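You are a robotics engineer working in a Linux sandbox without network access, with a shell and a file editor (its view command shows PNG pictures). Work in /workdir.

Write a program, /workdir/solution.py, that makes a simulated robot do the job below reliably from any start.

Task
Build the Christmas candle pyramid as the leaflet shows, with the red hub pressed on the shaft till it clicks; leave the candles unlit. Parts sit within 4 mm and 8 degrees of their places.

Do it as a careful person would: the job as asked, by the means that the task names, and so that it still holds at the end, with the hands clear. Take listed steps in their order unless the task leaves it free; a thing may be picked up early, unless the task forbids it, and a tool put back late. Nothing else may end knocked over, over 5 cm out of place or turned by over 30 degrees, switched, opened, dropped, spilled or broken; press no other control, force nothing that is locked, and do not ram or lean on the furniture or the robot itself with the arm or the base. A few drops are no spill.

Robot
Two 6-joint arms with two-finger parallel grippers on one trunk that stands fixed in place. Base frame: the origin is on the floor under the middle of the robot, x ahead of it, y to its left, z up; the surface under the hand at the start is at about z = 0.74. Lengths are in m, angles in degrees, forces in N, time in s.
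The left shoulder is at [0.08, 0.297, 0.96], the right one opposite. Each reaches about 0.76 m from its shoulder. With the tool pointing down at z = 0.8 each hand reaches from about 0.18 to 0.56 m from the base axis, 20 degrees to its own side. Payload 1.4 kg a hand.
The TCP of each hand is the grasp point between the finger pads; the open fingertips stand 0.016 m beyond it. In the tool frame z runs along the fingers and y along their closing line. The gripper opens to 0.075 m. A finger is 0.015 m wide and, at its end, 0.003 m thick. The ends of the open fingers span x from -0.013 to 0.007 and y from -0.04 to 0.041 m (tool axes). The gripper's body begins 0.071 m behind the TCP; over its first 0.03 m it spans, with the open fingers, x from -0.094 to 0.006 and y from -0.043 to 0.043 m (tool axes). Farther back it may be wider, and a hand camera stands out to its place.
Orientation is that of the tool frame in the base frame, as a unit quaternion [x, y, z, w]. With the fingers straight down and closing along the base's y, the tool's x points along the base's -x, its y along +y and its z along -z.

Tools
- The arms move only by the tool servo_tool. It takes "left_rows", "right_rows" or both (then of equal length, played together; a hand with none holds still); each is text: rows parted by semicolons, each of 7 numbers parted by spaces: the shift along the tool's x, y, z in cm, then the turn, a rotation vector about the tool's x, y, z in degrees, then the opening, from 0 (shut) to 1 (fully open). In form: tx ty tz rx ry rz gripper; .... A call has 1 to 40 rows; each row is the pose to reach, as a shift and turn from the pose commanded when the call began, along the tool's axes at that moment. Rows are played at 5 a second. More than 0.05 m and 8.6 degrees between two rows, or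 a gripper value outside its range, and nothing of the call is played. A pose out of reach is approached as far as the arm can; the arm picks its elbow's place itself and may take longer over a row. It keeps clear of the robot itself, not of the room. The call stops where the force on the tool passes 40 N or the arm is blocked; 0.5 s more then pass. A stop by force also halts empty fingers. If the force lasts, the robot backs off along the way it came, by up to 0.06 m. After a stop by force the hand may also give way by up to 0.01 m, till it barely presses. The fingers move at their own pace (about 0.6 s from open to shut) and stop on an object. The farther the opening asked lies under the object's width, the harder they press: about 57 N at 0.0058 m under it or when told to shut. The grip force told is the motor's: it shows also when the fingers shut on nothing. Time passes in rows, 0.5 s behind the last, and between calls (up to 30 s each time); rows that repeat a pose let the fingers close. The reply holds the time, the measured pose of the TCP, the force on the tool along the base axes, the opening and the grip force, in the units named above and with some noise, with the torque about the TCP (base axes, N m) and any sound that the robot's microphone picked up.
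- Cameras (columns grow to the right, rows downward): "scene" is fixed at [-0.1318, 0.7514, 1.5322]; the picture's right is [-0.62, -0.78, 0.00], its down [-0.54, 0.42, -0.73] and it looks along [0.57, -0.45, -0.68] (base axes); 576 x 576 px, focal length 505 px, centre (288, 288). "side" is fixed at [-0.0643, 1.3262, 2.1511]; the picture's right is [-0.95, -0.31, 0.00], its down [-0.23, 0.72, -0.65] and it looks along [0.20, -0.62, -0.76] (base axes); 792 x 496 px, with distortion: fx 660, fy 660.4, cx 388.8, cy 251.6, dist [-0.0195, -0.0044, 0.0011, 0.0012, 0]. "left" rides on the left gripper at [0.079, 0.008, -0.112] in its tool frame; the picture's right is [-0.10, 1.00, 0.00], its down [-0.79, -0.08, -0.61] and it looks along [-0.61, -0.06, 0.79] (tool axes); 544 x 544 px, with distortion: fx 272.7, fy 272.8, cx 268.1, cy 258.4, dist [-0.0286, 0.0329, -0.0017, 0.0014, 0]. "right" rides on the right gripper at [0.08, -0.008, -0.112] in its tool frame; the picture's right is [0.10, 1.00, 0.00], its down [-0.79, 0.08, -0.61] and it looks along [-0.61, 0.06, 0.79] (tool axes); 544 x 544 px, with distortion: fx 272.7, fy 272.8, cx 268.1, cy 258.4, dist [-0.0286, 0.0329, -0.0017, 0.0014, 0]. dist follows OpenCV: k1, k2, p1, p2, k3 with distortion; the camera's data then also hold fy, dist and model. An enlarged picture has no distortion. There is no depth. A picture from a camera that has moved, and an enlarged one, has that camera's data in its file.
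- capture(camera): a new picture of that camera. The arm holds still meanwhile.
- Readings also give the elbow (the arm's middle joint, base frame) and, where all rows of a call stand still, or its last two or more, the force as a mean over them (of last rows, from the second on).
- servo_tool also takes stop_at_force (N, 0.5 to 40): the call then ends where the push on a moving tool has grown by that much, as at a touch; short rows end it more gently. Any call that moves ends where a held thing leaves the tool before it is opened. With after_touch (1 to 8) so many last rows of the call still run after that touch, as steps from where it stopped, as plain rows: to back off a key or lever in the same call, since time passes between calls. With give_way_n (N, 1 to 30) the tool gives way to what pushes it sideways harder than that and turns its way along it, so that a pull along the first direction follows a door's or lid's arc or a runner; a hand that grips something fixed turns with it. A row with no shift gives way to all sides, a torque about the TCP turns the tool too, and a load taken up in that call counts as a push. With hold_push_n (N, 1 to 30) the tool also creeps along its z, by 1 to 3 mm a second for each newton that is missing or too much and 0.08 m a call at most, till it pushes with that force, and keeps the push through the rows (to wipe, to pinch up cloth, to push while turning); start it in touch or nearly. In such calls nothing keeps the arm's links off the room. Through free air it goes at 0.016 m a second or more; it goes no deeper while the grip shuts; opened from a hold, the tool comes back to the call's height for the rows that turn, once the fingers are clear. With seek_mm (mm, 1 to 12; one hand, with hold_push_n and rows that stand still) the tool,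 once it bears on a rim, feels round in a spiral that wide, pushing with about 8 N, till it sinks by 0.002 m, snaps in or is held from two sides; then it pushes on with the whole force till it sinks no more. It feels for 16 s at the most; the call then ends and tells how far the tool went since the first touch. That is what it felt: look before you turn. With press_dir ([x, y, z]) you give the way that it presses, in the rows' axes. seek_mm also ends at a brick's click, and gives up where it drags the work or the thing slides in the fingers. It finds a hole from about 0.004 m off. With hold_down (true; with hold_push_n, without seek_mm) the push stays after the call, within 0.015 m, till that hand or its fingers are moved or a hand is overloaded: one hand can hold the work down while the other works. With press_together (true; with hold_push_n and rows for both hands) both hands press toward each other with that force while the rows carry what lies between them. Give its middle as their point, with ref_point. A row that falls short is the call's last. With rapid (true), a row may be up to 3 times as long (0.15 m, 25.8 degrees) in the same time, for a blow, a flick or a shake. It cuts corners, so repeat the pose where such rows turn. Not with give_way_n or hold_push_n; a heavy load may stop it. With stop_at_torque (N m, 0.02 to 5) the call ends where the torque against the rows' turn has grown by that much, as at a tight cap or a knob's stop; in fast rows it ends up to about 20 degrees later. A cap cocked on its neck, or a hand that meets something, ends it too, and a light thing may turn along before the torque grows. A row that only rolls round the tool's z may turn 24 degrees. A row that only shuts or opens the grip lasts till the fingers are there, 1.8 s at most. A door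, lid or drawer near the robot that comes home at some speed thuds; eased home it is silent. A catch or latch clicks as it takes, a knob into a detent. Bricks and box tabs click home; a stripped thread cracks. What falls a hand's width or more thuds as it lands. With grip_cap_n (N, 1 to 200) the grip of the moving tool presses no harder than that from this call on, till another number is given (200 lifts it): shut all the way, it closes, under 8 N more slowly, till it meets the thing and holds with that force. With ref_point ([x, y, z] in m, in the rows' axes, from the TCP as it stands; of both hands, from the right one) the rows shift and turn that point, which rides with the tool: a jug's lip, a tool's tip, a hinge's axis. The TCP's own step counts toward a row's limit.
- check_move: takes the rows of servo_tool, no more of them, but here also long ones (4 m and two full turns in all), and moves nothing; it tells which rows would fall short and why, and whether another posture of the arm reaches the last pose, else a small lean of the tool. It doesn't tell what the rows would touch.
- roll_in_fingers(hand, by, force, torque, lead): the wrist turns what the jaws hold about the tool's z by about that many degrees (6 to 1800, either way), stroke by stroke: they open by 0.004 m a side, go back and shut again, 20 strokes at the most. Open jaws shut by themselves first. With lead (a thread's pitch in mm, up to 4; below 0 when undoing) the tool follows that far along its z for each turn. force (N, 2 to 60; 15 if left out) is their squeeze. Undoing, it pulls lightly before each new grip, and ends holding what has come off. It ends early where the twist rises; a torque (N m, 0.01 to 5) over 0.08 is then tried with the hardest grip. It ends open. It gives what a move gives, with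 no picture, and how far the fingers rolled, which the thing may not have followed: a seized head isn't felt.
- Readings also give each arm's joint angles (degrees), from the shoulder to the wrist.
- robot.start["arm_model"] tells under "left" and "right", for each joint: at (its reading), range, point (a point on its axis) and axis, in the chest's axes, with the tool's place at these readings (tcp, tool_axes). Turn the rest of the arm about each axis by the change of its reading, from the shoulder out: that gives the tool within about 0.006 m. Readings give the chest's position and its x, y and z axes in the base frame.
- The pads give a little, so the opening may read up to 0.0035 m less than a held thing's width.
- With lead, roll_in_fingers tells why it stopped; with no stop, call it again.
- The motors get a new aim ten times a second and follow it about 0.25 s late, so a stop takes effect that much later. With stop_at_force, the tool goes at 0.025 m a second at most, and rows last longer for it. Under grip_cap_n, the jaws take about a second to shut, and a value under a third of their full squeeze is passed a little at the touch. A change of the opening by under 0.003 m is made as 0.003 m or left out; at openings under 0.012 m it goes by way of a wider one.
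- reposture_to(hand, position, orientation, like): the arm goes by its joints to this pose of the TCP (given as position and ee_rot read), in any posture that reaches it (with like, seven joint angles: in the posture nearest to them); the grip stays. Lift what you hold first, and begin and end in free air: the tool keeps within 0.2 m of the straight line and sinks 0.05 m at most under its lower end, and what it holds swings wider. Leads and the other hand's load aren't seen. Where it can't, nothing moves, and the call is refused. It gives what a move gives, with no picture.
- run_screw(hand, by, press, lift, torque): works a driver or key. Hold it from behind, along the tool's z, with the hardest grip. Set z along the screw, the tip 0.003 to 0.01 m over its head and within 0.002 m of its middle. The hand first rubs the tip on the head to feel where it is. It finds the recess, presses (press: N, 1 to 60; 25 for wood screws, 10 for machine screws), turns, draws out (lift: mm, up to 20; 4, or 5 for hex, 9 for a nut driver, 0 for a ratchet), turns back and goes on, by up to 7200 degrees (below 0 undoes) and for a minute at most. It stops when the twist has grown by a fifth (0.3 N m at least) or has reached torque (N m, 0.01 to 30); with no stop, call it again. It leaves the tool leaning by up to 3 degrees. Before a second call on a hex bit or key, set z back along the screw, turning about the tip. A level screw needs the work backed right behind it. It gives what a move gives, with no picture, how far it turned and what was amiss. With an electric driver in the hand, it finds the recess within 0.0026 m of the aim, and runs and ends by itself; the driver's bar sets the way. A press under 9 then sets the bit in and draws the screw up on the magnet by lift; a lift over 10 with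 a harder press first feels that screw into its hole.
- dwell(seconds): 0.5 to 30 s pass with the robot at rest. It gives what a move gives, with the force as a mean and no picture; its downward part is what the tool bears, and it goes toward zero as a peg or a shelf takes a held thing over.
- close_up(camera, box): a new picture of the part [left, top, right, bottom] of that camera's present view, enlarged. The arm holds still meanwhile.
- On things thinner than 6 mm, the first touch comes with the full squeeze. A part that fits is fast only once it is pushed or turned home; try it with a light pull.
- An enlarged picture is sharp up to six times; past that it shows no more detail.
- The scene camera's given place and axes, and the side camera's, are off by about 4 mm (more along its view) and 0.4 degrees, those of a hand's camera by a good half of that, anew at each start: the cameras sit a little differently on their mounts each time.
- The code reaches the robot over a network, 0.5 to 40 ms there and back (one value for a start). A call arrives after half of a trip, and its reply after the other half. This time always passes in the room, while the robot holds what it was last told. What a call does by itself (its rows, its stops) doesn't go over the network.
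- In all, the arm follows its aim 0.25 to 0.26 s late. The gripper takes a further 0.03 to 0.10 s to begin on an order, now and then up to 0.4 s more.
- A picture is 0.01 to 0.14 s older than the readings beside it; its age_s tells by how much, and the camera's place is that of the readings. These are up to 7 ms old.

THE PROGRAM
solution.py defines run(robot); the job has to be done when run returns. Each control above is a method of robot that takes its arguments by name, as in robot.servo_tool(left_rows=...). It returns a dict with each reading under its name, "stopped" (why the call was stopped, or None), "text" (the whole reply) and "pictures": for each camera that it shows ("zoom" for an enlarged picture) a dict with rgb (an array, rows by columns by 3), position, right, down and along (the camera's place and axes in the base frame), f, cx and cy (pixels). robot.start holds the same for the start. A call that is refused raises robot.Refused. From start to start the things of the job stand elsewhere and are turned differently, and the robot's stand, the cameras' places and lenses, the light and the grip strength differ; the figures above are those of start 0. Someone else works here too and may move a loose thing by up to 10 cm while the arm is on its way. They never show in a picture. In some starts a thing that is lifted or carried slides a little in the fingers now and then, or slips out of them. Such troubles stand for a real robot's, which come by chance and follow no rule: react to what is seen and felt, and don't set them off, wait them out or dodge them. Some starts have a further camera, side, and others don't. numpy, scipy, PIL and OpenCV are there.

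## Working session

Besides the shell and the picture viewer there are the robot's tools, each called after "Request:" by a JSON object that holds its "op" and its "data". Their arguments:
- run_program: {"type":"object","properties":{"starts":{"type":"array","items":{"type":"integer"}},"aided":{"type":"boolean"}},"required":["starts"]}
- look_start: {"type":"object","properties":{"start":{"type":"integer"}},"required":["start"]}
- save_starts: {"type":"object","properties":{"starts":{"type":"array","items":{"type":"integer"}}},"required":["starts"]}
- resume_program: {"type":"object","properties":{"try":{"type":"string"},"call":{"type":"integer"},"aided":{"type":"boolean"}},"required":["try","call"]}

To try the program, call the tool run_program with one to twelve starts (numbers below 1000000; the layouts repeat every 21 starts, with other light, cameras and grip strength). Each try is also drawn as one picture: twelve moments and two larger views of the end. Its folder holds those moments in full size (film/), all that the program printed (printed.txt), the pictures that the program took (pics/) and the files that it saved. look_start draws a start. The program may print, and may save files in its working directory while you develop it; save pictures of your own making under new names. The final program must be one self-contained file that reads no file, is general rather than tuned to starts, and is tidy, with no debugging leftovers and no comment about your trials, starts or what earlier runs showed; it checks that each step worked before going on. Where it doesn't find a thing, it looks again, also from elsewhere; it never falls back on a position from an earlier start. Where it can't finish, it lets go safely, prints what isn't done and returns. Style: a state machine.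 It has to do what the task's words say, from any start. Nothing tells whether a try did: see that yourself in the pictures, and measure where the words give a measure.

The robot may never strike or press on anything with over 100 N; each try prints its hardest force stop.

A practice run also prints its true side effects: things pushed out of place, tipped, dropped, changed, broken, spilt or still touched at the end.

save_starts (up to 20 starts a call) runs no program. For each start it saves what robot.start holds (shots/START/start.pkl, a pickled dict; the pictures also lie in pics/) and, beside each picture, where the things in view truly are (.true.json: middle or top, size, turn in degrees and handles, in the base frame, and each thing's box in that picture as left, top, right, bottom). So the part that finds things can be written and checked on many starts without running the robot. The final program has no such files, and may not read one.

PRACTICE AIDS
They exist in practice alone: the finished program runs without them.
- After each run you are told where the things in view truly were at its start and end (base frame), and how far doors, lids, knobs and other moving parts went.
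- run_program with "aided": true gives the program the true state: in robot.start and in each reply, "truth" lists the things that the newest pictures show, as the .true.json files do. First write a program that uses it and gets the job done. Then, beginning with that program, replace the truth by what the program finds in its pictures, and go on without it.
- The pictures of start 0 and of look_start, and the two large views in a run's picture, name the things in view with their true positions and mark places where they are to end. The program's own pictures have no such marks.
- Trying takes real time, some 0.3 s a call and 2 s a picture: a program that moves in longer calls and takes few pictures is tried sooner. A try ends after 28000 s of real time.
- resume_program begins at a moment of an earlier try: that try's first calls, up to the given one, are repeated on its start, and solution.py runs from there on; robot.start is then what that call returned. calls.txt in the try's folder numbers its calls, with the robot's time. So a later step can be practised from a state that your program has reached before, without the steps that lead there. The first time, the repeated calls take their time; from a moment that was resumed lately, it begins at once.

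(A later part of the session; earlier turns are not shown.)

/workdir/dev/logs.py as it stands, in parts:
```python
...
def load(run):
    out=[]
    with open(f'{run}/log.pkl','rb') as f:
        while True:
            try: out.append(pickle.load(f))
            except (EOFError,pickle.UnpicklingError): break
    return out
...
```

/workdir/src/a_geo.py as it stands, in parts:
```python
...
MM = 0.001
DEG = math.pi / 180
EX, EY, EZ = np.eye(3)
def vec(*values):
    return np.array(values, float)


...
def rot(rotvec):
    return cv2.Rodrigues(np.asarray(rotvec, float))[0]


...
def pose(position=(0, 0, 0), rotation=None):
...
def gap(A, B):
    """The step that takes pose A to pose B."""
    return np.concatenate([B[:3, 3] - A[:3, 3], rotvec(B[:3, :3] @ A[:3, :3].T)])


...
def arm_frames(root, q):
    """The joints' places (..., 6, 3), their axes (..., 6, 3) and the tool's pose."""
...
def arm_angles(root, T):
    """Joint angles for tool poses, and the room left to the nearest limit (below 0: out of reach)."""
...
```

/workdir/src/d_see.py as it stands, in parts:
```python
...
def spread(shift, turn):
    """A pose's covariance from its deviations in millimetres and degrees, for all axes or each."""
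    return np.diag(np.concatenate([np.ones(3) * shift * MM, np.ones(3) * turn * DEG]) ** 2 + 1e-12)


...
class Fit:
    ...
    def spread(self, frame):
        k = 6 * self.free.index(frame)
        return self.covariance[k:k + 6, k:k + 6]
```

```bash
cd /workdir; for f in dev/base.py dev/rec.py dev/simple.py dev/expA.py dev/expB.py dev/logs.py dev/t1.py dev/t3.py dev/dims.py dev/truths.py dev/mont.py; do echo "=== $f"; cat $f; done
```

```text
=== dev/base.py
import sys,os; sys.path.insert(0,'/workdir/dev')
for _f in sorted(os.listdir('/workdir/src')):
    if _f.endswith('.py'): exec(compile(open('/workdir/src/'+_f).read(),_f,'exec'))
from logs import *
np.set_printoptions(precision=2,suppress=True,linewidth=190)
def save(f,im): cv2.imwrite(f,np.ascontiguousarray(im[:,:,::-1]))
def read_pose(r,h): return pose(r[h+'_position'],Rotation.from_quat(r[h+'_ee_rot']).as_matrix())
def overlay(view,frames,solids=None,scale=1,fit=None,size=None):
    if size: scale=size/view.rgb.shape[1]
    im=cv2.resize(view.rgb,None,fx=scale,fy=scale,interpolation=cv2.INTER_CUBIC if scale>=1 else cv2.INTER_AREA)
    if fit:
        for o in fit.outlines:
            if o.view is view:
                px=view.distorted(view.pixels(o.points())[0])*scale
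                for p,s in zip(px,o.support): cv2.circle(im,tuple(np.int32((p-.5)*16)),10,(0,255,0) if s>.25 else (255,0,255),-1,cv2.LINE_AA,4)
    elif frames:
        o=Outline(view,frames,solids or frames,spacing=4/scale,most=2000)
        for p in view.distorted(o.pixel)*scale: cv2.circle(im,tuple(np.int32((p-.5)*16)),8,(0,255,255),-1,cv2.LINE_AA,4)
    return im
def grid(ims,cols):
    h=max(i.shape[0] for i in ims); w=max(i.shape[1] for i in ims)
    out=np.zeros((h*((len(ims)+cols-1)//cols),w*cols,3),np.uint8)
    for k,i in enumerate(ims): out[h*(k//cols):h*(k//cols)+i.shape[0],w*(k%cols):w*(k%cols)+i.shape[1]]=i
    return out
=== dev/rec.py
import pickle as _pk
class Rec:
    """dev: wraps the robot, logs every call"""
    def __init__(s,robot):
        s._r=robot; s.start=robot.start; s.Refused=robot.Refused; s.n=0; s.k=0
        s._f=open('log.pkl','wb'); s._put('start',{},robot.start,0)
    def _put(s,name,kw,r,dt):
        o={k:v for k,v in r.items() if k!='pictures'}
        o['pictures']={c:{k:v for k,v in p.items() if k!='rgb'} for c,p in r['pictures'].items()}
        if r['pictures'] and name!='start': s.k+=1
        _pk.dump(dict(name=name,kw=kw,r=o,pic=s.k,n=s.n,dt=dt),s._f); s._f.flush()
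    def note(s,tag,**kw):
        _pk.dump(dict(name='note',tag=tag,kw=kw,n=s.n,pic=s.k),s._f); s._f.flush()
    def __getattr__(s,name):
        def f(**kw):
            t=time.time(); r=getattr(s._r,name)(**kw); s.n+=1
            s._put(name,kw,r,time.time()-t); return r
        return f
=== dev/simple.py
def read_pose(r,h):
    return pose(r[h+'_position'],Rotation.from_quat(r[h+'_ee_rot']).as_matrix())
class SArm:
    def __init__(s,robot,h):
        s.robot=robot; s.h=h; s.r=robot.start; s.cmd=read_pose(s.r,h); s.open=1.0
        s.root=vec(0.06,0.3 if h=='left' else -0.3,0.96)
    def go(s,T,speed=0.025,hold=0,**kw):
        q,room=arm_angles(s.root,T)
        if room<0: print('unreachable',T[:3,3],room); return None
        d=gap(s.cmd,T); n=max(1,int(math.ceil(max(norm(d[:3])/speed,norm(d[3:])/(5*DEG)))))
        rows=[]
        for i in list(range(1,n+1))+[n]*hold:
            D=inv(s.cmd)@nudged(s.cmd,d*i/n)
            rows.append(' '.join('%.4f'%v for v in [*(D[:3,3]*100),*(rotvec(D[:3,:3])/DEG),s.open]))
        s.r=s.robot.servo_tool(**{s.h+'_rows':';'.join(rows)},**kw)
        s.cmd=T; s.robot.note('cmd',h=s.h,T=T)
        if s.r['stopped']: print('stopped',s.r['stopped'])
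        return s.r
=== dev/expA.py
def run(robot):
    robot=Rec(robot)
    L=SArm(robot,'left'); R=SArm(robot,'right')
    rng=np.random.default_rng(1)
    def shoot(a):
        robot.capture(camera=a.h)
    R.go(pose((0.28,-0.42,1.0),tool_axes(0,0)))
    for a,other,park in ((L,R,(0.26,0.45,1.0)),(R,L,(0.28,-0.42,1.0))):
        k=0
        while k<30:
            p=vec(rng.uniform(.33,.56),rng.uniform(-.1,.4) if a is L else rng.uniform(-.3,.15),0)
            p[2]=rng.uniform(.96,1.0) if p[1]<0.1 else rng.uniform(.88,.97)
            az=math.atan2(p[1]-a.root[1],p[0]-a.root[0])
            T=pose(p,tool_axes(az+rng.uniform(-.5,.5),rng.uniform(-.15,.55),rng.uniform(-1.3,1.3)))
            if arm_angles(a.root,T)[1]<0.06: continue
            mid=nudged(a.cmd,gap(a.cmd,T)/2); mid[2,3]=max(mid[2,3],0.97)
            if arm_angles(a.root,mid)[1]<0.03: continue
            a.go(mid); a.go(T); shoot(a); k+=1
        T=pose((0.47,0.1 if a is L else 0.02,0.97),tool_axes(-0.4 if a is L else 0.6,0.25))
        a.go(T); a.go(shifted(T,(0,0,-0.06)) if a is L else T); T=a.cmd
        robot.note('fine',h=a.h)
        for ax in (EX,EY,EZ):
            for d in (0,1,2,3,4,5,6,5,4,3,2,1,0,-1,-2,0):
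                a.go(shifted(T,ax*d*MM)); robot.close_up(camera=a.h,box=[136,100,408,372])
        robot.note('end')
        a.go(shifted(T,(0,0,0.05)))
        a.go(pose(park,tool_axes(0,0)))
=== dev/expB.py
def proj0(p,X):
    X=np.asarray(X)-p['position']; z=X@p['along']
    return p['f']*(X@p['right'])/z+p['cx'], p['f']*(X@p['down'])/z+p['cy'], z
def run(robot):
    robot=Rec(robot)
    L=SArm(robot,'left'); R=SArm(robot,'right')
    for a,sg in ((L,1),(R,-1)):
        a.go(pose((0.25,0.3*sg,1.0),tool_axes(0,0)))
        a.go(pose((0.17,0.47*sg,1.03),tool_axes(sg*0.9,0)))
    p=robot.capture(camera='scene')['pictures']['scene']
    T=robot.start['truth']
    c=[t for t in T if 'base' in t['name']][0]['centre']
    pts=[np.add(c,(x,y,0.02)) for x in (-.14,-.02,.08) for y in (-.31,-.19,-.06,.06,.19,.32)]
    pts+=[np.add(c,(.045,-.32,0.13)),np.add(c,(-.088,-.2,.09))]
    pts+=[t['centre'] for t in T if 'wooden' in t['name'] or t['tilt']>3]
    for X in pts:
        u,v,z=proj0(p,X); h=max(48,int(0.085*p['f']/z))
        u=min(max(u,h),576-h); v=min(max(v,h),576-h)
        robot.close_up(camera='scene', box=[int(u-h),int(v-h),int(u+h),int(v+h)])
=== dev/logs.py
import pickle, glob, os, functools, numpy as np, cv2
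def load(run):
    out=[]
    with open(f'{run}/log.pkl','rb') as f:
        while True:
            try: out.append(pickle.load(f))
            except (EOFError,pickle.UnpicklingError): break
    return out
@functools.lru_cache(None)
def numbers(run):
    return sorted({int(os.path.basename(f).split('_')[0]) for f in glob.glob(f'{run}/pics/*.png')})
def picfile(run,e,cam=None):
    cam=cam or list(e['r']['pictures'])[0]
    return f"{run}/pics/{numbers(run)[e['pic']]:03d}_{cam}.png"
def pic(run,e,cam=None):
    cam=cam or list(e['r']['pictures'])[0]
    p=dict(e['r']['pictures'][cam])
    p['rgb']=cv2.imread(picfile(run,e,cam))[:,:,::-1].copy()
    return p
=== dev/t1.py
exec(open('/workdir/dev/base.py').read())
from truths import things
def scene(start):
    T=things(start); cr=[t for t in T if 'cross' in t['name']][0]
    K=pose(rotation=rz((cr['yaw']+90)*DEG)); K[:3,3]=vec(*cr['centre'][:2],.749)-apply(K,(.045,-.192,0))
    F=dict(tray=Frame(pose()),base=Frame(pose()),cross=Frame(pose((.045,-.192,0))),turntable=Frame(pose((.045,-.319,.001))),hub=Frame(pose((-.075,-.343,0),rz(30*DEG))))
    for i in range(4):
        F[f'pillar{i}']=Frame(pose((-.088,-.138-.046*i,.002))); F[f'candle{i}']=Frame(pose((-.162,-.055-.048*i,.002)))
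    for i,t in enumerate(T):
        c=apply(inv(K),t['centre'])
        if 'paddle' in t['name'] and t['tilt']==0 and abs(t['yaw']-cr['yaw'])<2: F[f'paddle{i}']=Frame(pose((c[0]-.0526,c[1],.007)))
        if 'tree' in t['name'] and t['tilt']==0: F[f'tree{i}']=Frame(pose(c-(0,0,.0335)))
        if 'snow' in t['name'] and t['tilt']==0: F[f'snowman{i}']=Frame(pose(c-(0,0,.0295)))
    build(F); return K,F
def build(F,only=None):
    S={}
    for n,f in F.items():
        k=n.rstrip('0123456789')
        if only and k not in only: continue
        if k not in S: S[k]=globals()[k+'_shape']()
        f.shape=S[k]
if __name__=='__main__':
    run='runs/009_start6'; L=load(run); K,F=scene(6)
    P=[pic(run,e) for e in L if e['name']=='close_up']
    cam=Frame(inv(K)@camera_pose(P[0])); V=[View(p,cam) for p in P]
    fr=list(F.values()); t=time.time(); c0=cam.local
    f=Fit(V[:18],[F['tray'],F['base'],F['cross']],fr,{cam:spread(5,.5)},(10,5,2.5)); print(time.time()-t,f.support(),gap(c0,cam.local)*1000)
    save('tmp/a.png',grid([overlay(V[i],fr,size=480) for i in (0,1,2,3,6,7,8,10,12,13,14,16)],4))
=== dev/t3.py
__name__='x'
exec(open('/workdir/dev/t1.py').read())
import pickle
ROOT=dict(left=vec(.06,.3,.96),right=vec(.06,-.3,.96))
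def gshape():
    s=Shape()
    for sg in (1,-1):
        lo=with_z(rectangle(-85,8,*sorted((sg*37,sg*85))),-75); up=with_z(rectangle(-13,7,*sorted((sg*37,sg*42))),17)
        s.loft(lo,up)
    s.box(-94,6,-60,60,-130,-68)
    return s.done()
G=gshape(); out={}
for s in (9,18):
    run=f'runs/008_start{s}'; L=load(run); K,F=scene(s); fr=list(F.values())
    for h in ('left','right'):
        E=[];last=None;rows=[]
        for e in L:
            if e['name']=='servo_tool': last=e['r']
            if e['name']=='note' and e['tag']=='cmd': cmd=e['kw']['T']
            if e['name'] in('capture','close_up') and e['kw']['camera']==h: E.append((e,last,cmd))
        Ms=[inv(read_pose(r,h))@camera_pose(list(e['r']['pictures'].values())[0]) for e,r,c in E]
        M=nudged(Ms[0],np.mean([gap(Ms[0],m) for m in Ms],0)); corr=pose(); ims=[]
        for i,(e,r,cmd) in enumerate(E):
            p=pic(run,e); H=camera_pose(p)@inv(M)
            hand=Frame(inv(K)@H,None,G); hand.blur=3*MM; cam=Frame(M,hand); V=View(p,cam); best=None
            starts=[pose(),corr]+[pose(rotation=rot(vec(a,b,0)*DEG)) for a,b in ((3,3),(3,-3),(-3,3),(-3,-3))]*2
            for j,c in enumerate(starts if i==0 else starts[1:]):
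                hand.local=inv(K)@H@c
                f=Fit([V],fr,fr+[hand],{hand:spread(10,4)},(20,10,5,2.5,1.5) if e['name']=='capture' or i==30 else (4,2,1))
                if best is None or f.support()[0]>best[0]: best=(f.support()[0],hand.local,f)
                if best[0]>.6: break
            hand.local=best[1]; g=gap(H,K@hand.local)
            if best[0]>.55: corr=inv(H)@K@hand.local
            rows.append(dict(read=H,true=K@hand.local,cmd=cmd,sup=best[0],n=best[2].support()[1],cov=best[2].spread(hand),zoom=e['name']!='capture',F=r[h+'_contact_force'],pic=picfile(run,e)))
            if i<30 and i%4==0: print(s,h,H[:3,3],arm_angles(ROOT[h],H)[0]/DEG,'%.2f'%best[0],g[:3]*1000,g[3:]/DEG)
            if i in (0,5,10): ims.append(overlay(V,None,fit=best[2]))
        out[s,h]=dict(rows=rows,M=M,K=K)
        save(f'tmp/h{s}{h}.png',grid(ims,3))
pickle.dump(out,open('tmp/t3.pkl','wb'))
=== dev/dims.py
from scipy.spatial import cKDTree
def refine(sets,names,builders,reach=1.5,iters=3,sd=1.0,verbose=True):
    """sets: list of (views, frames dict, free dict, solids extra). names: keys of D (scalars or arrays). builders: kind->fn"""
    keys=[]
    for n in names:
        if isinstance(n,tuple): keys.append(n)
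        elif np.ndim(D[n]): D[n]=np.array(D[n],float); keys+=[(n,i) for i in np.ndindex(D[n].shape)]
        else: keys.append((n,None))
    def get(k): return D[k[0]] if k[1] is None else D[k[0]][k[1]]
    def put(k,v):
        if k[1] is None: D[k[0]]=v
        else: D[k[0]][k[1]]=v
    p0=np.array([get(k) for k in keys],float)
    kind=lambda n:n.rstrip('0123456789')
    pri={id(f):f.local.copy() for S in sets for f in S[2]}
    for it in range(iters):
        sh={k:b() for k,b in builders.items()}
        pert=[]
        for k in keys:
            v=get(k); put(k,v+0.01); d={}
            for kk,b in builders.items():
                s=b()
                if s.edges.shape!=sh[kk].edges.shape or s.limbs.shape!=sh[kk].limbs.shape or np.abs(s.edges-sh[kk].edges).max(initial=0)>1e-9 or np.abs(s.limbs-sh[kk].limbs).max(initial=0)>1e-9: d[kk]=s
            put(k,v); pert.append(d)
        H=np.eye(len(keys))/sd**2; g=(p0-np.array([get(k) for k in keys]))/sd**2; tot=[];back=[]
        for V,F,free,extra in sets:
            for n,f in F.items():
                if kind(n) in sh: f.shape=sh[kind(n)]
            fr=list(F.values()); nm=list(F)
            for f in free:
                pass
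            fit=Fit(V,fr,fr+extra,free,(reach,),most=400); fl=list(free); m=6*len(fl)
            A=np.zeros((m+len(keys),)*2); b=np.zeros(m+len(keys))
            for k,f in enumerate(fl):
                I=np.linalg.inv(free[f]); A[6*k:6*k+6,6*k:6*k+6]=I; b[6*k:6*k+6]=I@gap(f.local,pri[id(f)])
            for o in fit.outlines:
                moved,J=o.linearise(fl); Jd=np.zeros((len(o),len(keys)))
                for j,f in enumerate(fr):
                    i=np.flatnonzero(o.owner==j)
                    if not len(i): continue
                    eye=apply(inv(f.T),o.view.camera.T[:3,3]); 
                    if kind(nm[j]) not in sh: continue
                    X0=f.shape.outline(eye)[0]; loc=X0[cKDTree(X0).query(o.local[i])[1]]
                    u0=o.view.pixels(apply(f.T,loc))[0]
                    for c,d in enumerate(pert):
                        if kind(nm[j]) in d:
                            X=d[kind(nm[j])].outline(eye)[0]; dd,ii=cKDTree(X,balanced_tree=False).query(loc)
                            Jd[i,c]=np.where(dd<5e-5,((o.view.pixels(apply(f.T,X[ii]))[0]-u0)*o.normal[i]).sum(1)/0.01,0)
                w=max(1.0,o.reach*0.3); miss=o.offset-moved[:,None]
                be=o.score*np.exp(-.5*(miss/w)**2); be/=be.sum(1,keepdims=True)+.08
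                JJ=np.hstack([J,Jd]); A+=(JJ.T*be.sum(1))@JJ/(2*w)**2; b+=JJ.T@(be*miss).sum(1)/(2*w)**2
            S=np.linalg.solve(A[:m,:m],np.column_stack([A[:m,m:],b[:m]]))
            H+=A[m:,m:]-A[m:,:m]@S[:,:-1]; g+=b[m:]-A[m:,:m]@S[:,-1]; back.append((fl,S)); tot.append(fit.support()[0])
        st=np.linalg.solve(H,g)
        for k,s in zip(keys,st): put(k,get(k)+s)
        for fl,S in back:
            for f,s in zip(fl,(S[:,-1]-S[:,:-1]@st).reshape(-1,6)): f.local=nudged(f.local,s)
        if verbose: print('support',np.round(tot,3),'step',np.abs(st).max().round(2))
    sh={k:b() for k,b in builders.items()}
    for V,F,free,extra in sets:
        for n,f in F.items():
            if kind(n) in sh: f.shape=sh[kind(n)]
    return dict(zip(keys,np.sqrt(np.diag(np.linalg.inv(H)))))
=== dev/truths.py
import json,glob,sys
def things(s):
    out=[]
    for f in glob.glob(f'/workdir/shots/{s}/pics/*.true.json'):
        for t in json.load(open(f))['things']:
            if not any(o['name']==t['name'] and o['centre']==t['centre'] for o in out): out.append(t)
    return sorted(out,key=lambda t:(t['name'],t['centre']))
if __name__=='__main__':
    for s in sys.argv[1:]:
        print('start',s)
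        for t in things(s): print('  ',t['name'],t['centre'],t['size'],t['yaw'],t['tilt'],t['foot_top_z'], {k:v for k,v in t.items() if k not in('name','centre','size','yaw','tilt','foot_top_z','box')} or '')
=== dev/mont.py
import sys,glob
from PIL import Image, ImageDraw
def mont(fs,out,cols=3,size=576,label=True):
    rows=(len(fs)+cols-1)//cols
    im=Image.new('RGB',(size*cols,size*rows))
    for k,f in enumerate(fs):
        i=Image.open(f).convert('RGB'); s=size/max(i.size)
        if abs(s-1)>1e-3: i=i.resize((int(i.size[0]*s),int(i.size[1]*s)),Image.LANCZOS)
        if label: ImageDraw.Draw(i).text((4,4),f.split('/')[-1],fill=(255,255,0))
        im.paste(i,(size*(k%cols),size*(k//cols)))
    im.save(out)
if __name__=='__main__':
    mont(sys.argv[4:],sys.argv[1],int(sys.argv[2]),int(sys.argv[3]))
```

View /workdir/start0/pics/000_scene.png

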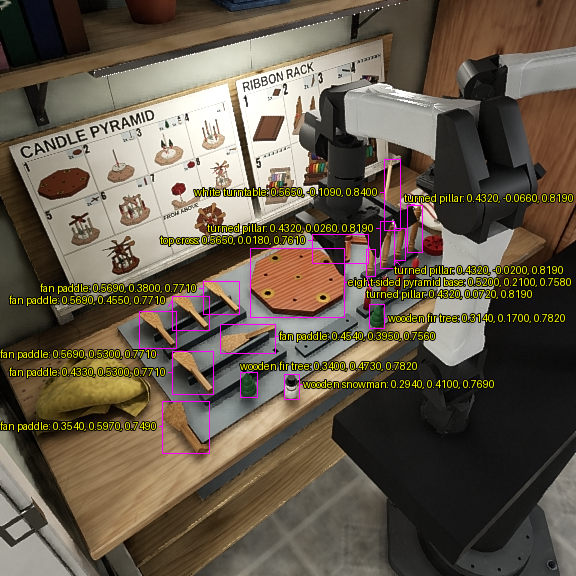

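View /workdir/start0/pics/000_side.png

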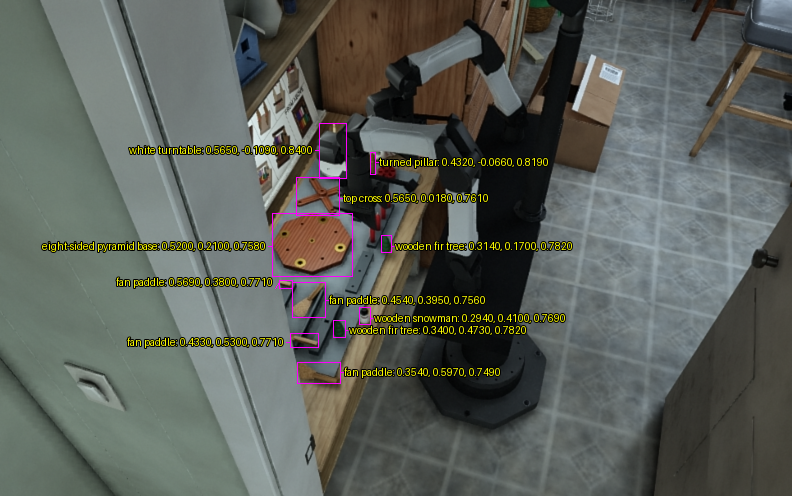

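```bash
cd /workdir; export OMP_NUM_THREADS=1 OPENBLAS_NUM_THREADS=1; cat > dev/t4.py <<'EOF'
exec(open('/workdir/dev/base.py').read())
import pickle
from scipy.optimize import least_squares
out=pickle.load(open('tmp/t3.pkl','rb'))
ROOT=dict(left=vec(.06,.3,.96),right=vec(.06,-.3,.96))
def grav(root,q):
    P,A,T=arm_frames(root,q)
    coms=[(1,(P[1]+P[2])/2,0.8),(2,(P[2]+P[3])/2,0.9),(3,(P[3]+P[4])/2,0.4),(4,P[4]+T[:3,2]*0.02,0.4),(5,T[:3,3]-T[:3,2]*.1-T[:3,0]*.03,0.7)]
    return np.array([sum(np.cross(c-P[j],-EZ*9.81*m)@A[j] for k,c,m in coms if k>=j) for j in range(6)])
for (s,h),d in out.items():
    R=[r for r in d['rows'] if not r['zoom'] and r['sup']>.7]
    root=ROOT[h]
    Q=np.array([arm_angles(root,r['read'])[0] for r in R]); Qc=np.array([arm_angles(root,r['cmd'])[0] for r in R]); TA=np.array([grav(root,q) for q in Q])
    def model(p,i,use):
        q=Q[i]+p[0:6]*DEG
        if 'g' in use: q=q+p[18:24]*DEG*TA[i]
        if 's' in use: q=q+p[24:30]*(Q[i]-Q.mean(0))*0.01
        if 'b' in use: q=q+p[30:36]*DEG*np.tanh((Qc[i]-Q[i])/(0.05*DEG))
        if 'e' in use: q=q+p[36:42]*DEG*np.sin(2*Q[i])+p[42:48]*DEG*np.cos(2*Q[i])
        T=arm_frames(root,q)[2]
        W=pose(p[6:9]*MM,rot(p[9:12]*DEG)); W=pose(root)@W@pose(-root); Mm=pose(p[12:15]*MM,rot(p[15:18]*DEG))
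        return W@T@Mm
    for use in ('','g','gs','gb','gsb','gsbe'):
        def res(p):
            o=[]
            for i,r in enumerate(R):
                g=gap(model(p,i,use),r['true']); C=r['cov']+spread(.2,.05)
                o.append(np.linalg.solve(np.linalg.cholesky(C),g))
            return np.concatenate(o+[p/np.r_[[3]*6,[4]*3,[1]*3,[3]*3,[.5]*3,[1]*6,[2]*6,[.5]*6,[.5]*12]])
        p=least_squares(res,np.zeros(48),max_nfev=6).x
        E=np.array([gap(model(p,i,use),r['true']) for i,r in enumerate(R)])
        print(s,h,len(R),use.ljust(5),'rms',np.sqrt((E**2).mean(0))/np.r_[[MM]*3,[DEG]*3])
        if use in('gsb',): print('   off',p[:6],'W',p[6:12],'M',p[12:18],'\n   g',p[18:24],'s',p[24:30],'b',p[30:36], 'meanTA',TA.mean(0))
    print('meas sd',np.sqrt(np.median([np.diag(r['cov']) for r in R],0))/np.r_[[MM]*3,[DEG]*3])
EOF
python3 dev/t4.py
```

```text
9 left 30       rms [0.59 0.74 0.51 0.12 0.2  0.14]
9 left 30 g     rms [0.5  0.68 0.49 0.09 0.12 0.14]
9 left 30 gs    rms [0.5  0.68 0.49 0.09 0.13 0.13]
9 left 30 gb    rms [0.52 0.65 0.5  0.08 0.12 0.12]
9 left 30 gsb   rms [0.5  0.65 0.5  0.08 0.12 0.12]
   off [ 0.34  0.25 -0.53 -1.95 -0.96 -0.92] W [-8.12  1.08  1.8   0.02 -0.9   0.04] M [ 0.    0.58  0.71  0.05 -0.11  0.01] 
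   g [-0.    0.07  0.1   0.54  2.19  0.75] s [-0.06 -0.34  0.12  0.33  0.62  0.05] b [-0.03 -0.01 -0.03 -0.03 -0.04 -0.06] meanTA [ 0.    8.14  4.96  0.22 -0.    0.  ]
9 left 30 gsbe  rms [0.48 0.63 0.49 0.08 0.11 0.12]
meas sd [0.25 0.22 0.21 0.06 0.08 0.03]
9 right 30       rms [0.57 0.68 0.63 0.12 0.13 0.14]
9 right 30 g     rms [0.51 0.66 0.62 0.08 0.09 0.13]
9 right 30 gs    rms [0.46 0.66 0.56 0.07 0.09 0.12]
9 right 30 gb    rms [0.51 0.54 0.61 0.06 0.08 0.11]
9 right 30 gsb   rms [0.43 0.54 0.55 0.06 0.09 0.1 ]
   off [ 0.17 -1.84  1.95  0.18 -0.51  1.91] W [ 3.8   2.27  0.26 -0.03 -0.27  0.02] M [-0.11 -0.91  1.38 -0.08  0.04 -0.03] 
   g [ 0.    0.29 -0.32  0.81  0.33 -0.31] s [-0.29 -2.87  0.36  0.9  -1.19 -0.05] b [-0.09 -0.03 -0.05 -0.04 -0.03 -0.08] meanTA [ 0.    7.89  5.12  0.32 -0.03  0.01]
9 right 30 gsbe  rms [0.41 0.53 0.51 0.06 0.09 0.1 ]
meas sd [0.21 0.16 0.2  0.04 0.06 0.03]
18 left 30       rms [0.69 0.79 0.68 0.13 0.17 0.12]
18 left 30 g     rms [0.63 0.73 0.69 0.12 0.13 0.12]
18 left 30 gs    rms [0.62 0.72 0.68 0.11 0.13 0.11]
18 left 30 gb    rms [0.65 0.72 0.65 0.11 0.12 0.11]
18 left 30 gsb   rms [0.61 0.7  0.63 0.11 0.12 0.11]
   off [ 0.51  0.28 -1.01  2.09 -2.33  2.01] W [ 6.24  3.51 -3.36  0.15 -0.98  0.06] M [-0.12 -1.49  1.76  0.15  0.11 -0.02] 
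   g [ 0.    0.05  0.14  0.44  1.5  -0.08] s [-0.01  0.4   0.49  0.31  0.15 -0.03] b [-0.   -0.05 -0.03 -0.05 -0.04 -0.06] meanTA [ 0.    8.16  4.96  0.22 -0.    0.  ]
18 left 30 gsbe  rms [0.55 0.63 0.62 0.1  0.12 0.1 ]
meas sd [0.24 0.23 0.24 0.06 0.08 0.03]
18 right 30       rms [0.71 0.72 0.51 0.13 0.14 0.14]
18 right 30 g     rms [0.55 0.7  0.47 0.09 0.08 0.13]
18 right 30 gs    rms [0.5  0.71 0.46 0.09 0.07 0.13]
18 right 30 gb    rms [0.54 0.69 0.47 0.08 0.08 0.12]
18 right 30 gsb   rms [0.5  0.7  0.47 0.08 0.07 0.11]
   off [ 0.24 -0.62  1.35 -2.9  -0.78  0.44] W [-11.53   0.1    0.36  -0.03  -1.28   0.03] M [ 1.29 -1.88 -0.61  0.1  -0.11  0.03] 
   g [ 0.    0.22 -0.18  0.42  0.7   0.03] s [ 0.08 -1.84  0.24  0.48 -1.14  0.02] b [-0.04 -0.   -0.   -0.01 -0.06 -0.04] meanTA [ 0.    7.92  5.12  0.32 -0.03  0.01]
18 right 30 gsbe  rms [0.48 0.7  0.47 0.08 0.06 0.11]
meas sd [0.24 0.2  0.24 0.04 0.06 0.03]
```

```bash
cd /workdir; export OMP_NUM_THREADS=1 OPENBLAS_NUM_THREADS=1; cat > dev/t5.py <<'EOF'
exec(open('/workdir/dev/base.py').read())
import pickle
out=pickle.load(open('tmp/t3.pkl','rb'))
ROOT=dict(left=vec(.06,.3,.96),right=vec(.06,-.3,.96))
for (s,h),d in list(out.items())[:3]:
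    R=[r for r in d['rows'] if r['zoom']]
    print(s,h,'sd',np.sqrt(np.diag(R[0]['cov']))/np.r_[[MM]*3,[DEG]*3])
    X=np.array([0,0,.1,1.]) # point 10cm ahead
    for r in R[:48:1] if (s,h)==(9,'left') else R[:16]:
        f=lambda k:((r[k]-R[0][k])@X)[:3]*1000
        print('%.2f'%r['sup'],f('cmd'),f('read'),f('true'),f('true')-f('read'),(arm_angles(ROOT[h],r['cmd'])[0]-arm_angles(ROOT[h],r['read'])[0])/DEG)
EOF
python3 dev/t5.py
```

```text
9 left sd [0.16 0.18 0.16 0.05 0.05 0.04]
0.98 [0. 0. 0.] [0. 0. 0.] [0. 0. 0.] [0. 0. 0.] [-0.16  0.29 -0.14 -0.23  0.16  0.37]
0.99 [1. 0. 0.] [ 1.4  -1.03  0.58] [ 1.82 -0.91  1.21] [0.42 0.11 0.63] [-0.07  0.41 -0.26 -0.04  0.14  0.3 ]
0.99 [2. 0. 0.] [ 1.44 -0.59  0.04] [ 1.52 -0.7   0.68] [ 0.08 -0.1   0.65] [-0.06  0.59 -0.67  0.14  0.13  0.27]
0.98 [3. 0. 0.] [ 3.77 -0.76  0.39] [ 3.41 -0.93  0.74] [-0.37 -0.16  0.34] [-0.11  0.5  -0.47  0.18  0.13  0.24]
0.98 [4. 0. 0.] [ 4.21 -0.95  0.77] [ 4.25 -1.27  1.3 ] [ 0.04 -0.32  0.53] [-0.06  0.75 -0.82  0.35  0.11  0.19]
0.99 [5. 0. 0.] [ 6.29 -1.16  0.02] [ 6.48 -1.23  0.88] [ 0.2  -0.07  0.87] [-0.09  0.56 -0.68  0.47  0.1   0.12]
0.98 [6. 0. 0.] [ 6.99 -1.55 -0.42] [ 7.07 -1.45  0.43] [0.08 0.1  0.84] [-0.02  0.56 -0.78  0.56  0.06  0.04]
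0.98 [5. 0. 0.] [ 6.76 -1.94 -0.4 ] [ 7.09 -1.43  0.41] [0.33 0.51 0.81] [-0.02  0.33 -0.39  0.4   0.07  0.08]
0.99 [4. 0. 0.] [ 5.89 -1.35 -1.03] [ 6.2  -0.97 -0.52] [0.3  0.38 0.5 ] [-0.1   0.13 -0.17  0.24  0.11  0.2 ]
0.98 [3. 0. 0.] [ 3.51 -1.69 -2.14] [ 4.31 -0.02 -2.4 ] [ 0.8   1.67 -0.26] [ 0.01 -0.02 -0.13  0.08  0.09  0.21]
0.98 [2. 0. 0.] [ 3.48 -1.7  -2.15] [ 4.24 -0.04 -2.31] [ 0.77  1.65 -0.16] [-0.04 -0.27  0.29 -0.09  0.11  0.27]
0.98 [1. 0. 0.] [ 0.57 -0.23 -2.77] [ 1.26  1.49 -3.33] [ 0.69  1.72 -0.56] [-0.1  -0.07 -0.14 -0.13  0.13  0.34]
0.98 [0. 0. 0.] [-0.56 -0.52 -2.56] [ 0.74  1.41 -2.85] [ 1.3   1.93 -0.29] [-0.08 -0.07 -0.1  -0.17  0.15  0.32]
0.98 [-1.  0.  0.] [-1.53 -0.53 -2.03] [-0.39  1.51 -2.4 ] [ 1.14  2.04 -0.36] [-0.08 -0.05 -0.01 -0.27  0.15  0.31]
0.98 [-2.  0.  0.] [-1.95 -0.59 -1.19] [-0.91  1.16 -1.57] [ 1.04  1.75 -0.38] [-0.11 -0.01  0.1  -0.31  0.18  0.37]
0.98 [0. 0. 0.] [ 0.63 -1.14  0.37] [ 1.25 -0.01  0.97] [0.62 1.14 0.6 ] [-0.08  0.33 -0.17 -0.05  0.15  0.23]
0.98 [0. 0. 0.] [ 0.66 -1.14  0.39] [ 1.25 -0.05  1.05] [0.59 1.09 0.66] [-0.08  0.34 -0.18 -0.04  0.14  0.23]
0.98 [0. 1. 0.] [ 1.21 -0.24  0.32] [ 1.3  -0.03  0.98] [0.09 0.21 0.66] [-0.09  0.21  0.01 -0.09  0.12  0.13]
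0.98 [0. 2. 0.] [ 1.21 -0.2   0.31] [ 1.32 -0.    0.94] [0.11 0.2  0.63] [ 0.02  0.09  0.21 -0.18  0.09  0.02]
0.98 [0. 3. 0.] [-0.49  1.74 -1.76] [-0.24  1.63 -1.56] [ 0.25 -0.11  0.2 ] [-0.01  0.12 -0.25 -0.03  0.1  -0.07]
0.98 [0. 4. 0.] [-0.51  3.32 -2.38] [-0.58  3.09 -2.74] [-0.07 -0.23 -0.36] [-0.06  0.03 -0.23 -0.07  0.06 -0.16]
0.98 [0. 5. 0.] [-1.13  4.12 -2.92] [-0.83  4.16 -3.03] [ 0.3   0.04 -0.11] [-0.    0.11 -0.49  0.09  0.04 -0.26]
0.98 [0. 6. 0.] [-1.15  4.15 -2.94] [-0.85  4.21 -2.98] [ 0.29  0.05 -0.03] [ 0.11 -0.01 -0.29  0.    0.   -0.37]
0.98 [0. 5. 0.] [-0.52  3.58 -2.25] [-0.25  3.96 -2.42] [ 0.28  0.37 -0.17] [ 0.04  0.03 -0.22 -0.02  0.01 -0.24]
0.98 [0. 4. 0.] [-1.01  2.85 -2.23] [-0.27  3.95 -2.38] [ 0.74  1.1  -0.14] [ 0.03  0.2  -0.49  0.09  0.05 -0.13]
0.99 [0. 3. 0.] [-0.35  2.05 -1.98] [ 0.38  3.62 -1.75] [0.73 1.57 0.23] [-0.04  0.24 -0.52  0.19  0.09 -0.01]
0.99 [0. 2. 0.] [ 1.02  0.34 -0.15] [2.12 2.37 0.29] [1.1  2.03 0.44] [-0.03  0.37 -0.37  0.24  0.09  0.08]
0.98 [0. 1. 0.] [ 1.43 -0.64 -0.48] [2.67 1.44 0.16] [1.24 2.08 0.65] [-0.06  0.31 -0.36  0.31  0.12  0.17]
0.99 [0. 0. 0.] [ 1.55 -0.78 -0.36] [2.68 1.39 0.19] [1.13 2.17 0.55] [-0.17  0.4  -0.48  0.36  0.15  0.28]
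0.99 [ 0. -1.  0.] [ 2.11 -2.51  0.18] [ 2.96 -0.54  0.75] [0.86 1.97 0.57] [-0.12  0.29 -0.18  0.23  0.18  0.34]
0.98 [ 0. -2.  0.] [ 1.26 -2.47 -0.48] [ 2.21 -0.43 -0.07] [0.95 2.05 0.41] [-0.19  0.43 -0.54  0.34  0.2   0.42]
0.98 [0. 0. 0.] [ 0.6  -1.35 -1.14] [ 1.55 -0.11 -0.71] [0.94 1.24 0.43] [-0.05  0.29 -0.44  0.26  0.14  0.22]
0.98 [0. 0. 0.] [ 0.59 -1.33 -1.16] [ 1.45 -0.12 -0.67] [0.86 1.22 0.49] [-0.05  0.28 -0.44  0.25  0.14  0.22]
0.98 [0. 0. 1.] [ 0.82 -1.49 -0.56] [ 1.66 -0.19 -0.27] [0.85 1.3  0.29] [-0.04  0.27 -0.52  0.39  0.13  0.22]
0.98 [0. 0. 2.] [ 1.78 -1.44  0.69] [ 2.2  -0.55  1.06] [0.42 0.89 0.38] [-0.11  0.22 -0.39  0.43  0.14  0.21]
0.98 [0. 0. 3.] [ 2.55 -1.94  2.42] [ 3.08 -0.96  2.96] [0.53 0.98 0.55] [-0.1   0.15 -0.12  0.33  0.15  0.22]
0.98 [0. 0. 4.] [ 1.51 -1.35  2.65] [ 2.09 -0.46  3.12] [0.57 0.89 0.47] [-0.1   0.2  -0.36  0.35  0.13  0.21]
0.98 [0. 0. 5.] [ 2.48 -1.76  4.81] [ 3.02 -0.98  5.  ] [0.54 0.78 0.19] [-0.11  0.25 -0.21  0.36  0.14  0.23]
0.98 [0. 0. 6.] [ 1.73 -1.17  4.87] [ 2.09 -0.55  5.19] [0.36 0.62 0.32] [-0.13  0.19 -0.29  0.3   0.15  0.24]
0.98 [0. 0. 5.] [ 1.46 -1.99  4.76] [ 2.14 -0.57  5.18] [0.68 1.43 0.42] [-0.03  0.16 -0.03  0.07  0.13  0.2 ]
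0.98 [0. 0. 4.] [ 1.24 -1.85  4.17] [ 2.03 -0.52  4.79] [0.79 1.33 0.62] [-0.03  0.17  0.05 -0.06  0.14  0.21]
0.99 [0. 0. 3.] [ 0.75 -1.49  3.08] [ 1.41 -0.2   3.85] [0.66 1.29 0.77] [-0.05  0.12  0.13 -0.22  0.15  0.23]
0.99 [0. 0. 2.] [-0.97 -0.91  0.71] [-0.04  0.58  0.71] [0.93 1.49 0.01] [-0.02  0.26 -0.38 -0.06  0.14  0.21]
0.98 [0. 0. 1.] [-1.09 -0.56 -0.92] [-0.37  0.78 -0.65] [0.71 1.34 0.27] [-0.05  0.24 -0.48  0.01  0.14  0.2 ]
0.98 [0. 0. 0.] [-1.07 -0.58 -0.8 ] [-0.38  0.76 -0.63] [0.69 1.34 0.16] [-0.05  0.26 -0.25 -0.23  0.14  0.21]
0.99 [ 0.  0. -1.] [-0.05 -1.08 -2.01] [ 0.67  0.21 -1.53] [0.72 1.29 0.49] [-0.05  0.22 -0.27 -0.    0.14  0.18]
0.99 [ 0.  0. -2.] [-0.1  -1.08 -2.05] [ 0.62  0.22 -1.58] [0.72 1.3  0.47] [-0.05  0.22 -0.05 -0.24  0.14  0.19]
0.98 [0. 0. 0.] [ 1.27 -1.87 -0.3 ] [ 2.08 -0.56  0.24] [0.81 1.31 0.54] [-0.04  0.17 -0.07  0.07  0.15  0.2 ]
9 right sd [0.2  0.2  0.24 0.05 0.05 0.03]
0.90 [0. 0. 0.] [0. 0. 0.] [0. 0. 0.] [0. 0. 0.] [ 0.14  0.39 -0.35  0.16 -0.27  0.25]
0.91 [1. 0. 0.] [ 1.47 -0.33 -0.88] [ 1.34  0.03 -0.63] [-0.13  0.36  0.25] [ 0.19  0.21 -0.32  0.25 -0.26  0.21]
0.90 [2. 0. 0.] [ 2.94  0.13 -0.7 ] [ 2.86  0.03 -0.57] [-0.08 -0.1   0.13] [ 0.13  0.09 -0.1   0.15 -0.28  0.27]
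0.91 [3. 0. 0.] [ 3.67  0.63 -1.  ] [ 3.33  0.12 -0.33] [-0.34 -0.51  0.67] [ 0.03  0.15 -0.26  0.25 -0.27  0.27]
0.91 [4. 0. 0.] [ 4.91  0.35 -0.87] [ 4.96  0.11 -0.67] [ 0.05 -0.23  0.21] [ 0.07  0.11 -0.17  0.21 -0.26  0.25]
0.90 [5. 0. 0.] [ 5.94  0.63 -0.53] [ 5.87  0.38 -0.15] [-0.07 -0.25  0.38] [ 0.03  0.14 -0.13  0.17 -0.26  0.26]
0.90 [6. 0. 0.] [ 6.83  0.15 -0.87] [ 6.54  0.32 -0.69] [-0.29  0.17  0.18] [ 0.1   0.14 -0.21  0.23 -0.26  0.22]
0.90 [5. 0. 0.] [ 6.83 -0.01 -0.73] [ 6.51  0.32 -0.68] [-0.32  0.33  0.04] [ 0.13 -0.06  0.11  0.14 -0.25  0.23]
0.91 [4. 0. 0.] [ 4.46  0.48 -2.32] [ 4.01  0.37 -2.25] [-0.45 -0.11  0.06] [ 0.06 -0.2  -0.12  0.16 -0.27  0.22]
0.91 [3. 0. 0.] [ 4.15  0.22 -1.74] [ 3.85  0.35 -1.83] [-0.29  0.13 -0.09] [ 0.1  -0.3   0.15  0.03 -0.27  0.22]
0.91 [2. 0. 0.] [ 1.46  0.53 -2.23] [ 0.96  0.29 -2.46] [-0.5  -0.24 -0.22] [ 0.05 -0.19 -0.15  0.01 -0.26  0.24]
0.91 [1. 0. 0.] [ 1.32  0.39 -2.01] [ 0.99  0.33 -2.25] [-0.33 -0.07 -0.24] [ 0.07 -0.37  0.16 -0.1  -0.26  0.25]
0.90 [0. 0. 0.] [ 0.43  0.07 -1.79] [-0.14  0.28 -1.94] [-0.57  0.21 -0.15] [ 0.11 -0.39  0.24 -0.15 -0.24  0.24]
0.92 [-1.  0.  0.] [-1.23  0.71 -2.16] [-1.79  0.34 -2.27] [-0.56 -0.37 -0.1 ] [ 0.01 -0.3   0.02 -0.07 -0.25  0.27]
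0.91 [-2.  0.  0.] [-2.12  0.17 -1.48] [-2.82  0.32 -1.63] [-0.69  0.16 -0.16] [ 0.09 -0.25  0.11 -0.16 -0.24  0.25]
0.90 [0. 0. 0.] [-0.71  0.33 -1.16] [-1.29  0.36 -0.77] [-0.58  0.03  0.39] [ 0.07  0.11 -0.28  0.04 -0.25  0.25]
18 left sd [0.14 0.21 0.2  0.06 0.05 0.04]
0.96 [0. 0. 0.] [0. 0. 0.] [0. 0. 0.] [0. 0. 0.] [-0.27  0.28 -0.73  0.31  0.37  0.47]
0.97 [1. 0. 0.] [ 1.67 -0.71  0.72] [ 1.91 -0.61  1.24] [0.24 0.1  0.52] [-0.22  0.41 -0.82  0.49  0.36  0.42]
0.97 [2. 0. 0.] [ 3.63 -1.53  1.8 ] [ 4.01 -1.3   2.24] [0.38 0.22 0.44] [-0.18  0.5  -0.77  0.61  0.35  0.35]
0.97 [3. 0. 0.] [ 5.15 -1.4   1.89] [ 5.42 -1.31  2.32] [0.27 0.09 0.43] [-0.22  0.53 -0.81  0.71  0.33  0.33]
0.97 [4. 0. 0.] [ 6.29 -1.43  2.7 ] [ 6.78 -1.37  3.16] [0.49 0.06 0.46] [-0.22  0.43 -0.46  0.41  0.31  0.28]
0.97 [5. 0. 0.] [ 7.05 -1.99  2.69] [ 7.48 -1.66  2.95] [0.43 0.33 0.26] [-0.15  0.42 -0.44  0.4   0.31  0.23]
0.98 [6. 0. 0.] [ 8.23 -1.87  2.5 ] [ 8.52 -1.93  2.86] [ 0.29 -0.05  0.36] [-0.17  0.4  -0.45  0.44  0.3   0.19]
0.97 [5. 0. 0.] [ 8.09 -2.11  3.09] [ 8.28 -1.79  3.34] [0.19 0.32 0.25] [-0.19  0.15  0.11  0.13  0.32  0.22]
0.97 [4. 0. 0.] [ 4.78 -1.09  0.64] [ 5.16 -0.32  0.4 ] [ 0.38  0.76 -0.24] [-0.18  0.   -0.12 -0.    0.31  0.27]
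0.97 [3. 0. 0.] [ 3.06 -0.59  0.04] [ 3.53  0.42 -0.4 ] [ 0.47  1.01 -0.44] [-0.21 -0.13  0.01 -0.22  0.35  0.33]
0.96 [2. 0. 0.] [ 2.84 -0.87  0.25] [ 3.49  0.44 -0.15] [ 0.64  1.31 -0.4 ] [-0.22 -0.35  0.41 -0.4   0.36  0.37]
0.97 [1. 0. 0.] [ 1.06 -1.23  0.21] [ 2.14  1.04 -0.45] [ 1.08  2.27 -0.67] [-0.13 -0.15  0.07 -0.23  0.34  0.37]
0.96 [0. 0. 0.] [ 0.13 -1.32  0.59] [1.15 1.2  0.44] [ 1.02  2.52 -0.14] [-0.14 -0.12  0.1  -0.26  0.36  0.37]
0.96 [-1.  0.  0.] [-1.07 -0.49  0.32] [0.01 1.66 0.06] [ 1.08  2.15 -0.26] [-0.22 -0.1   0.01 -0.26  0.38  0.43]
0.96 [-2.  0.  0.] [-3.01 -0.8   0.33] [-1.69  1.63 -0.14] [ 1.33  2.42 -0.46] [-0.14  0.1  -0.32 -0.13  0.38  0.39]
0.97 [0. 0. 0.] [ 1.55 -2.32  2.92] [ 2.61 -0.43  3.33] [1.06 1.9  0.42] [-0.11  0.31 -0.18  0.13  0.36  0.28]
```

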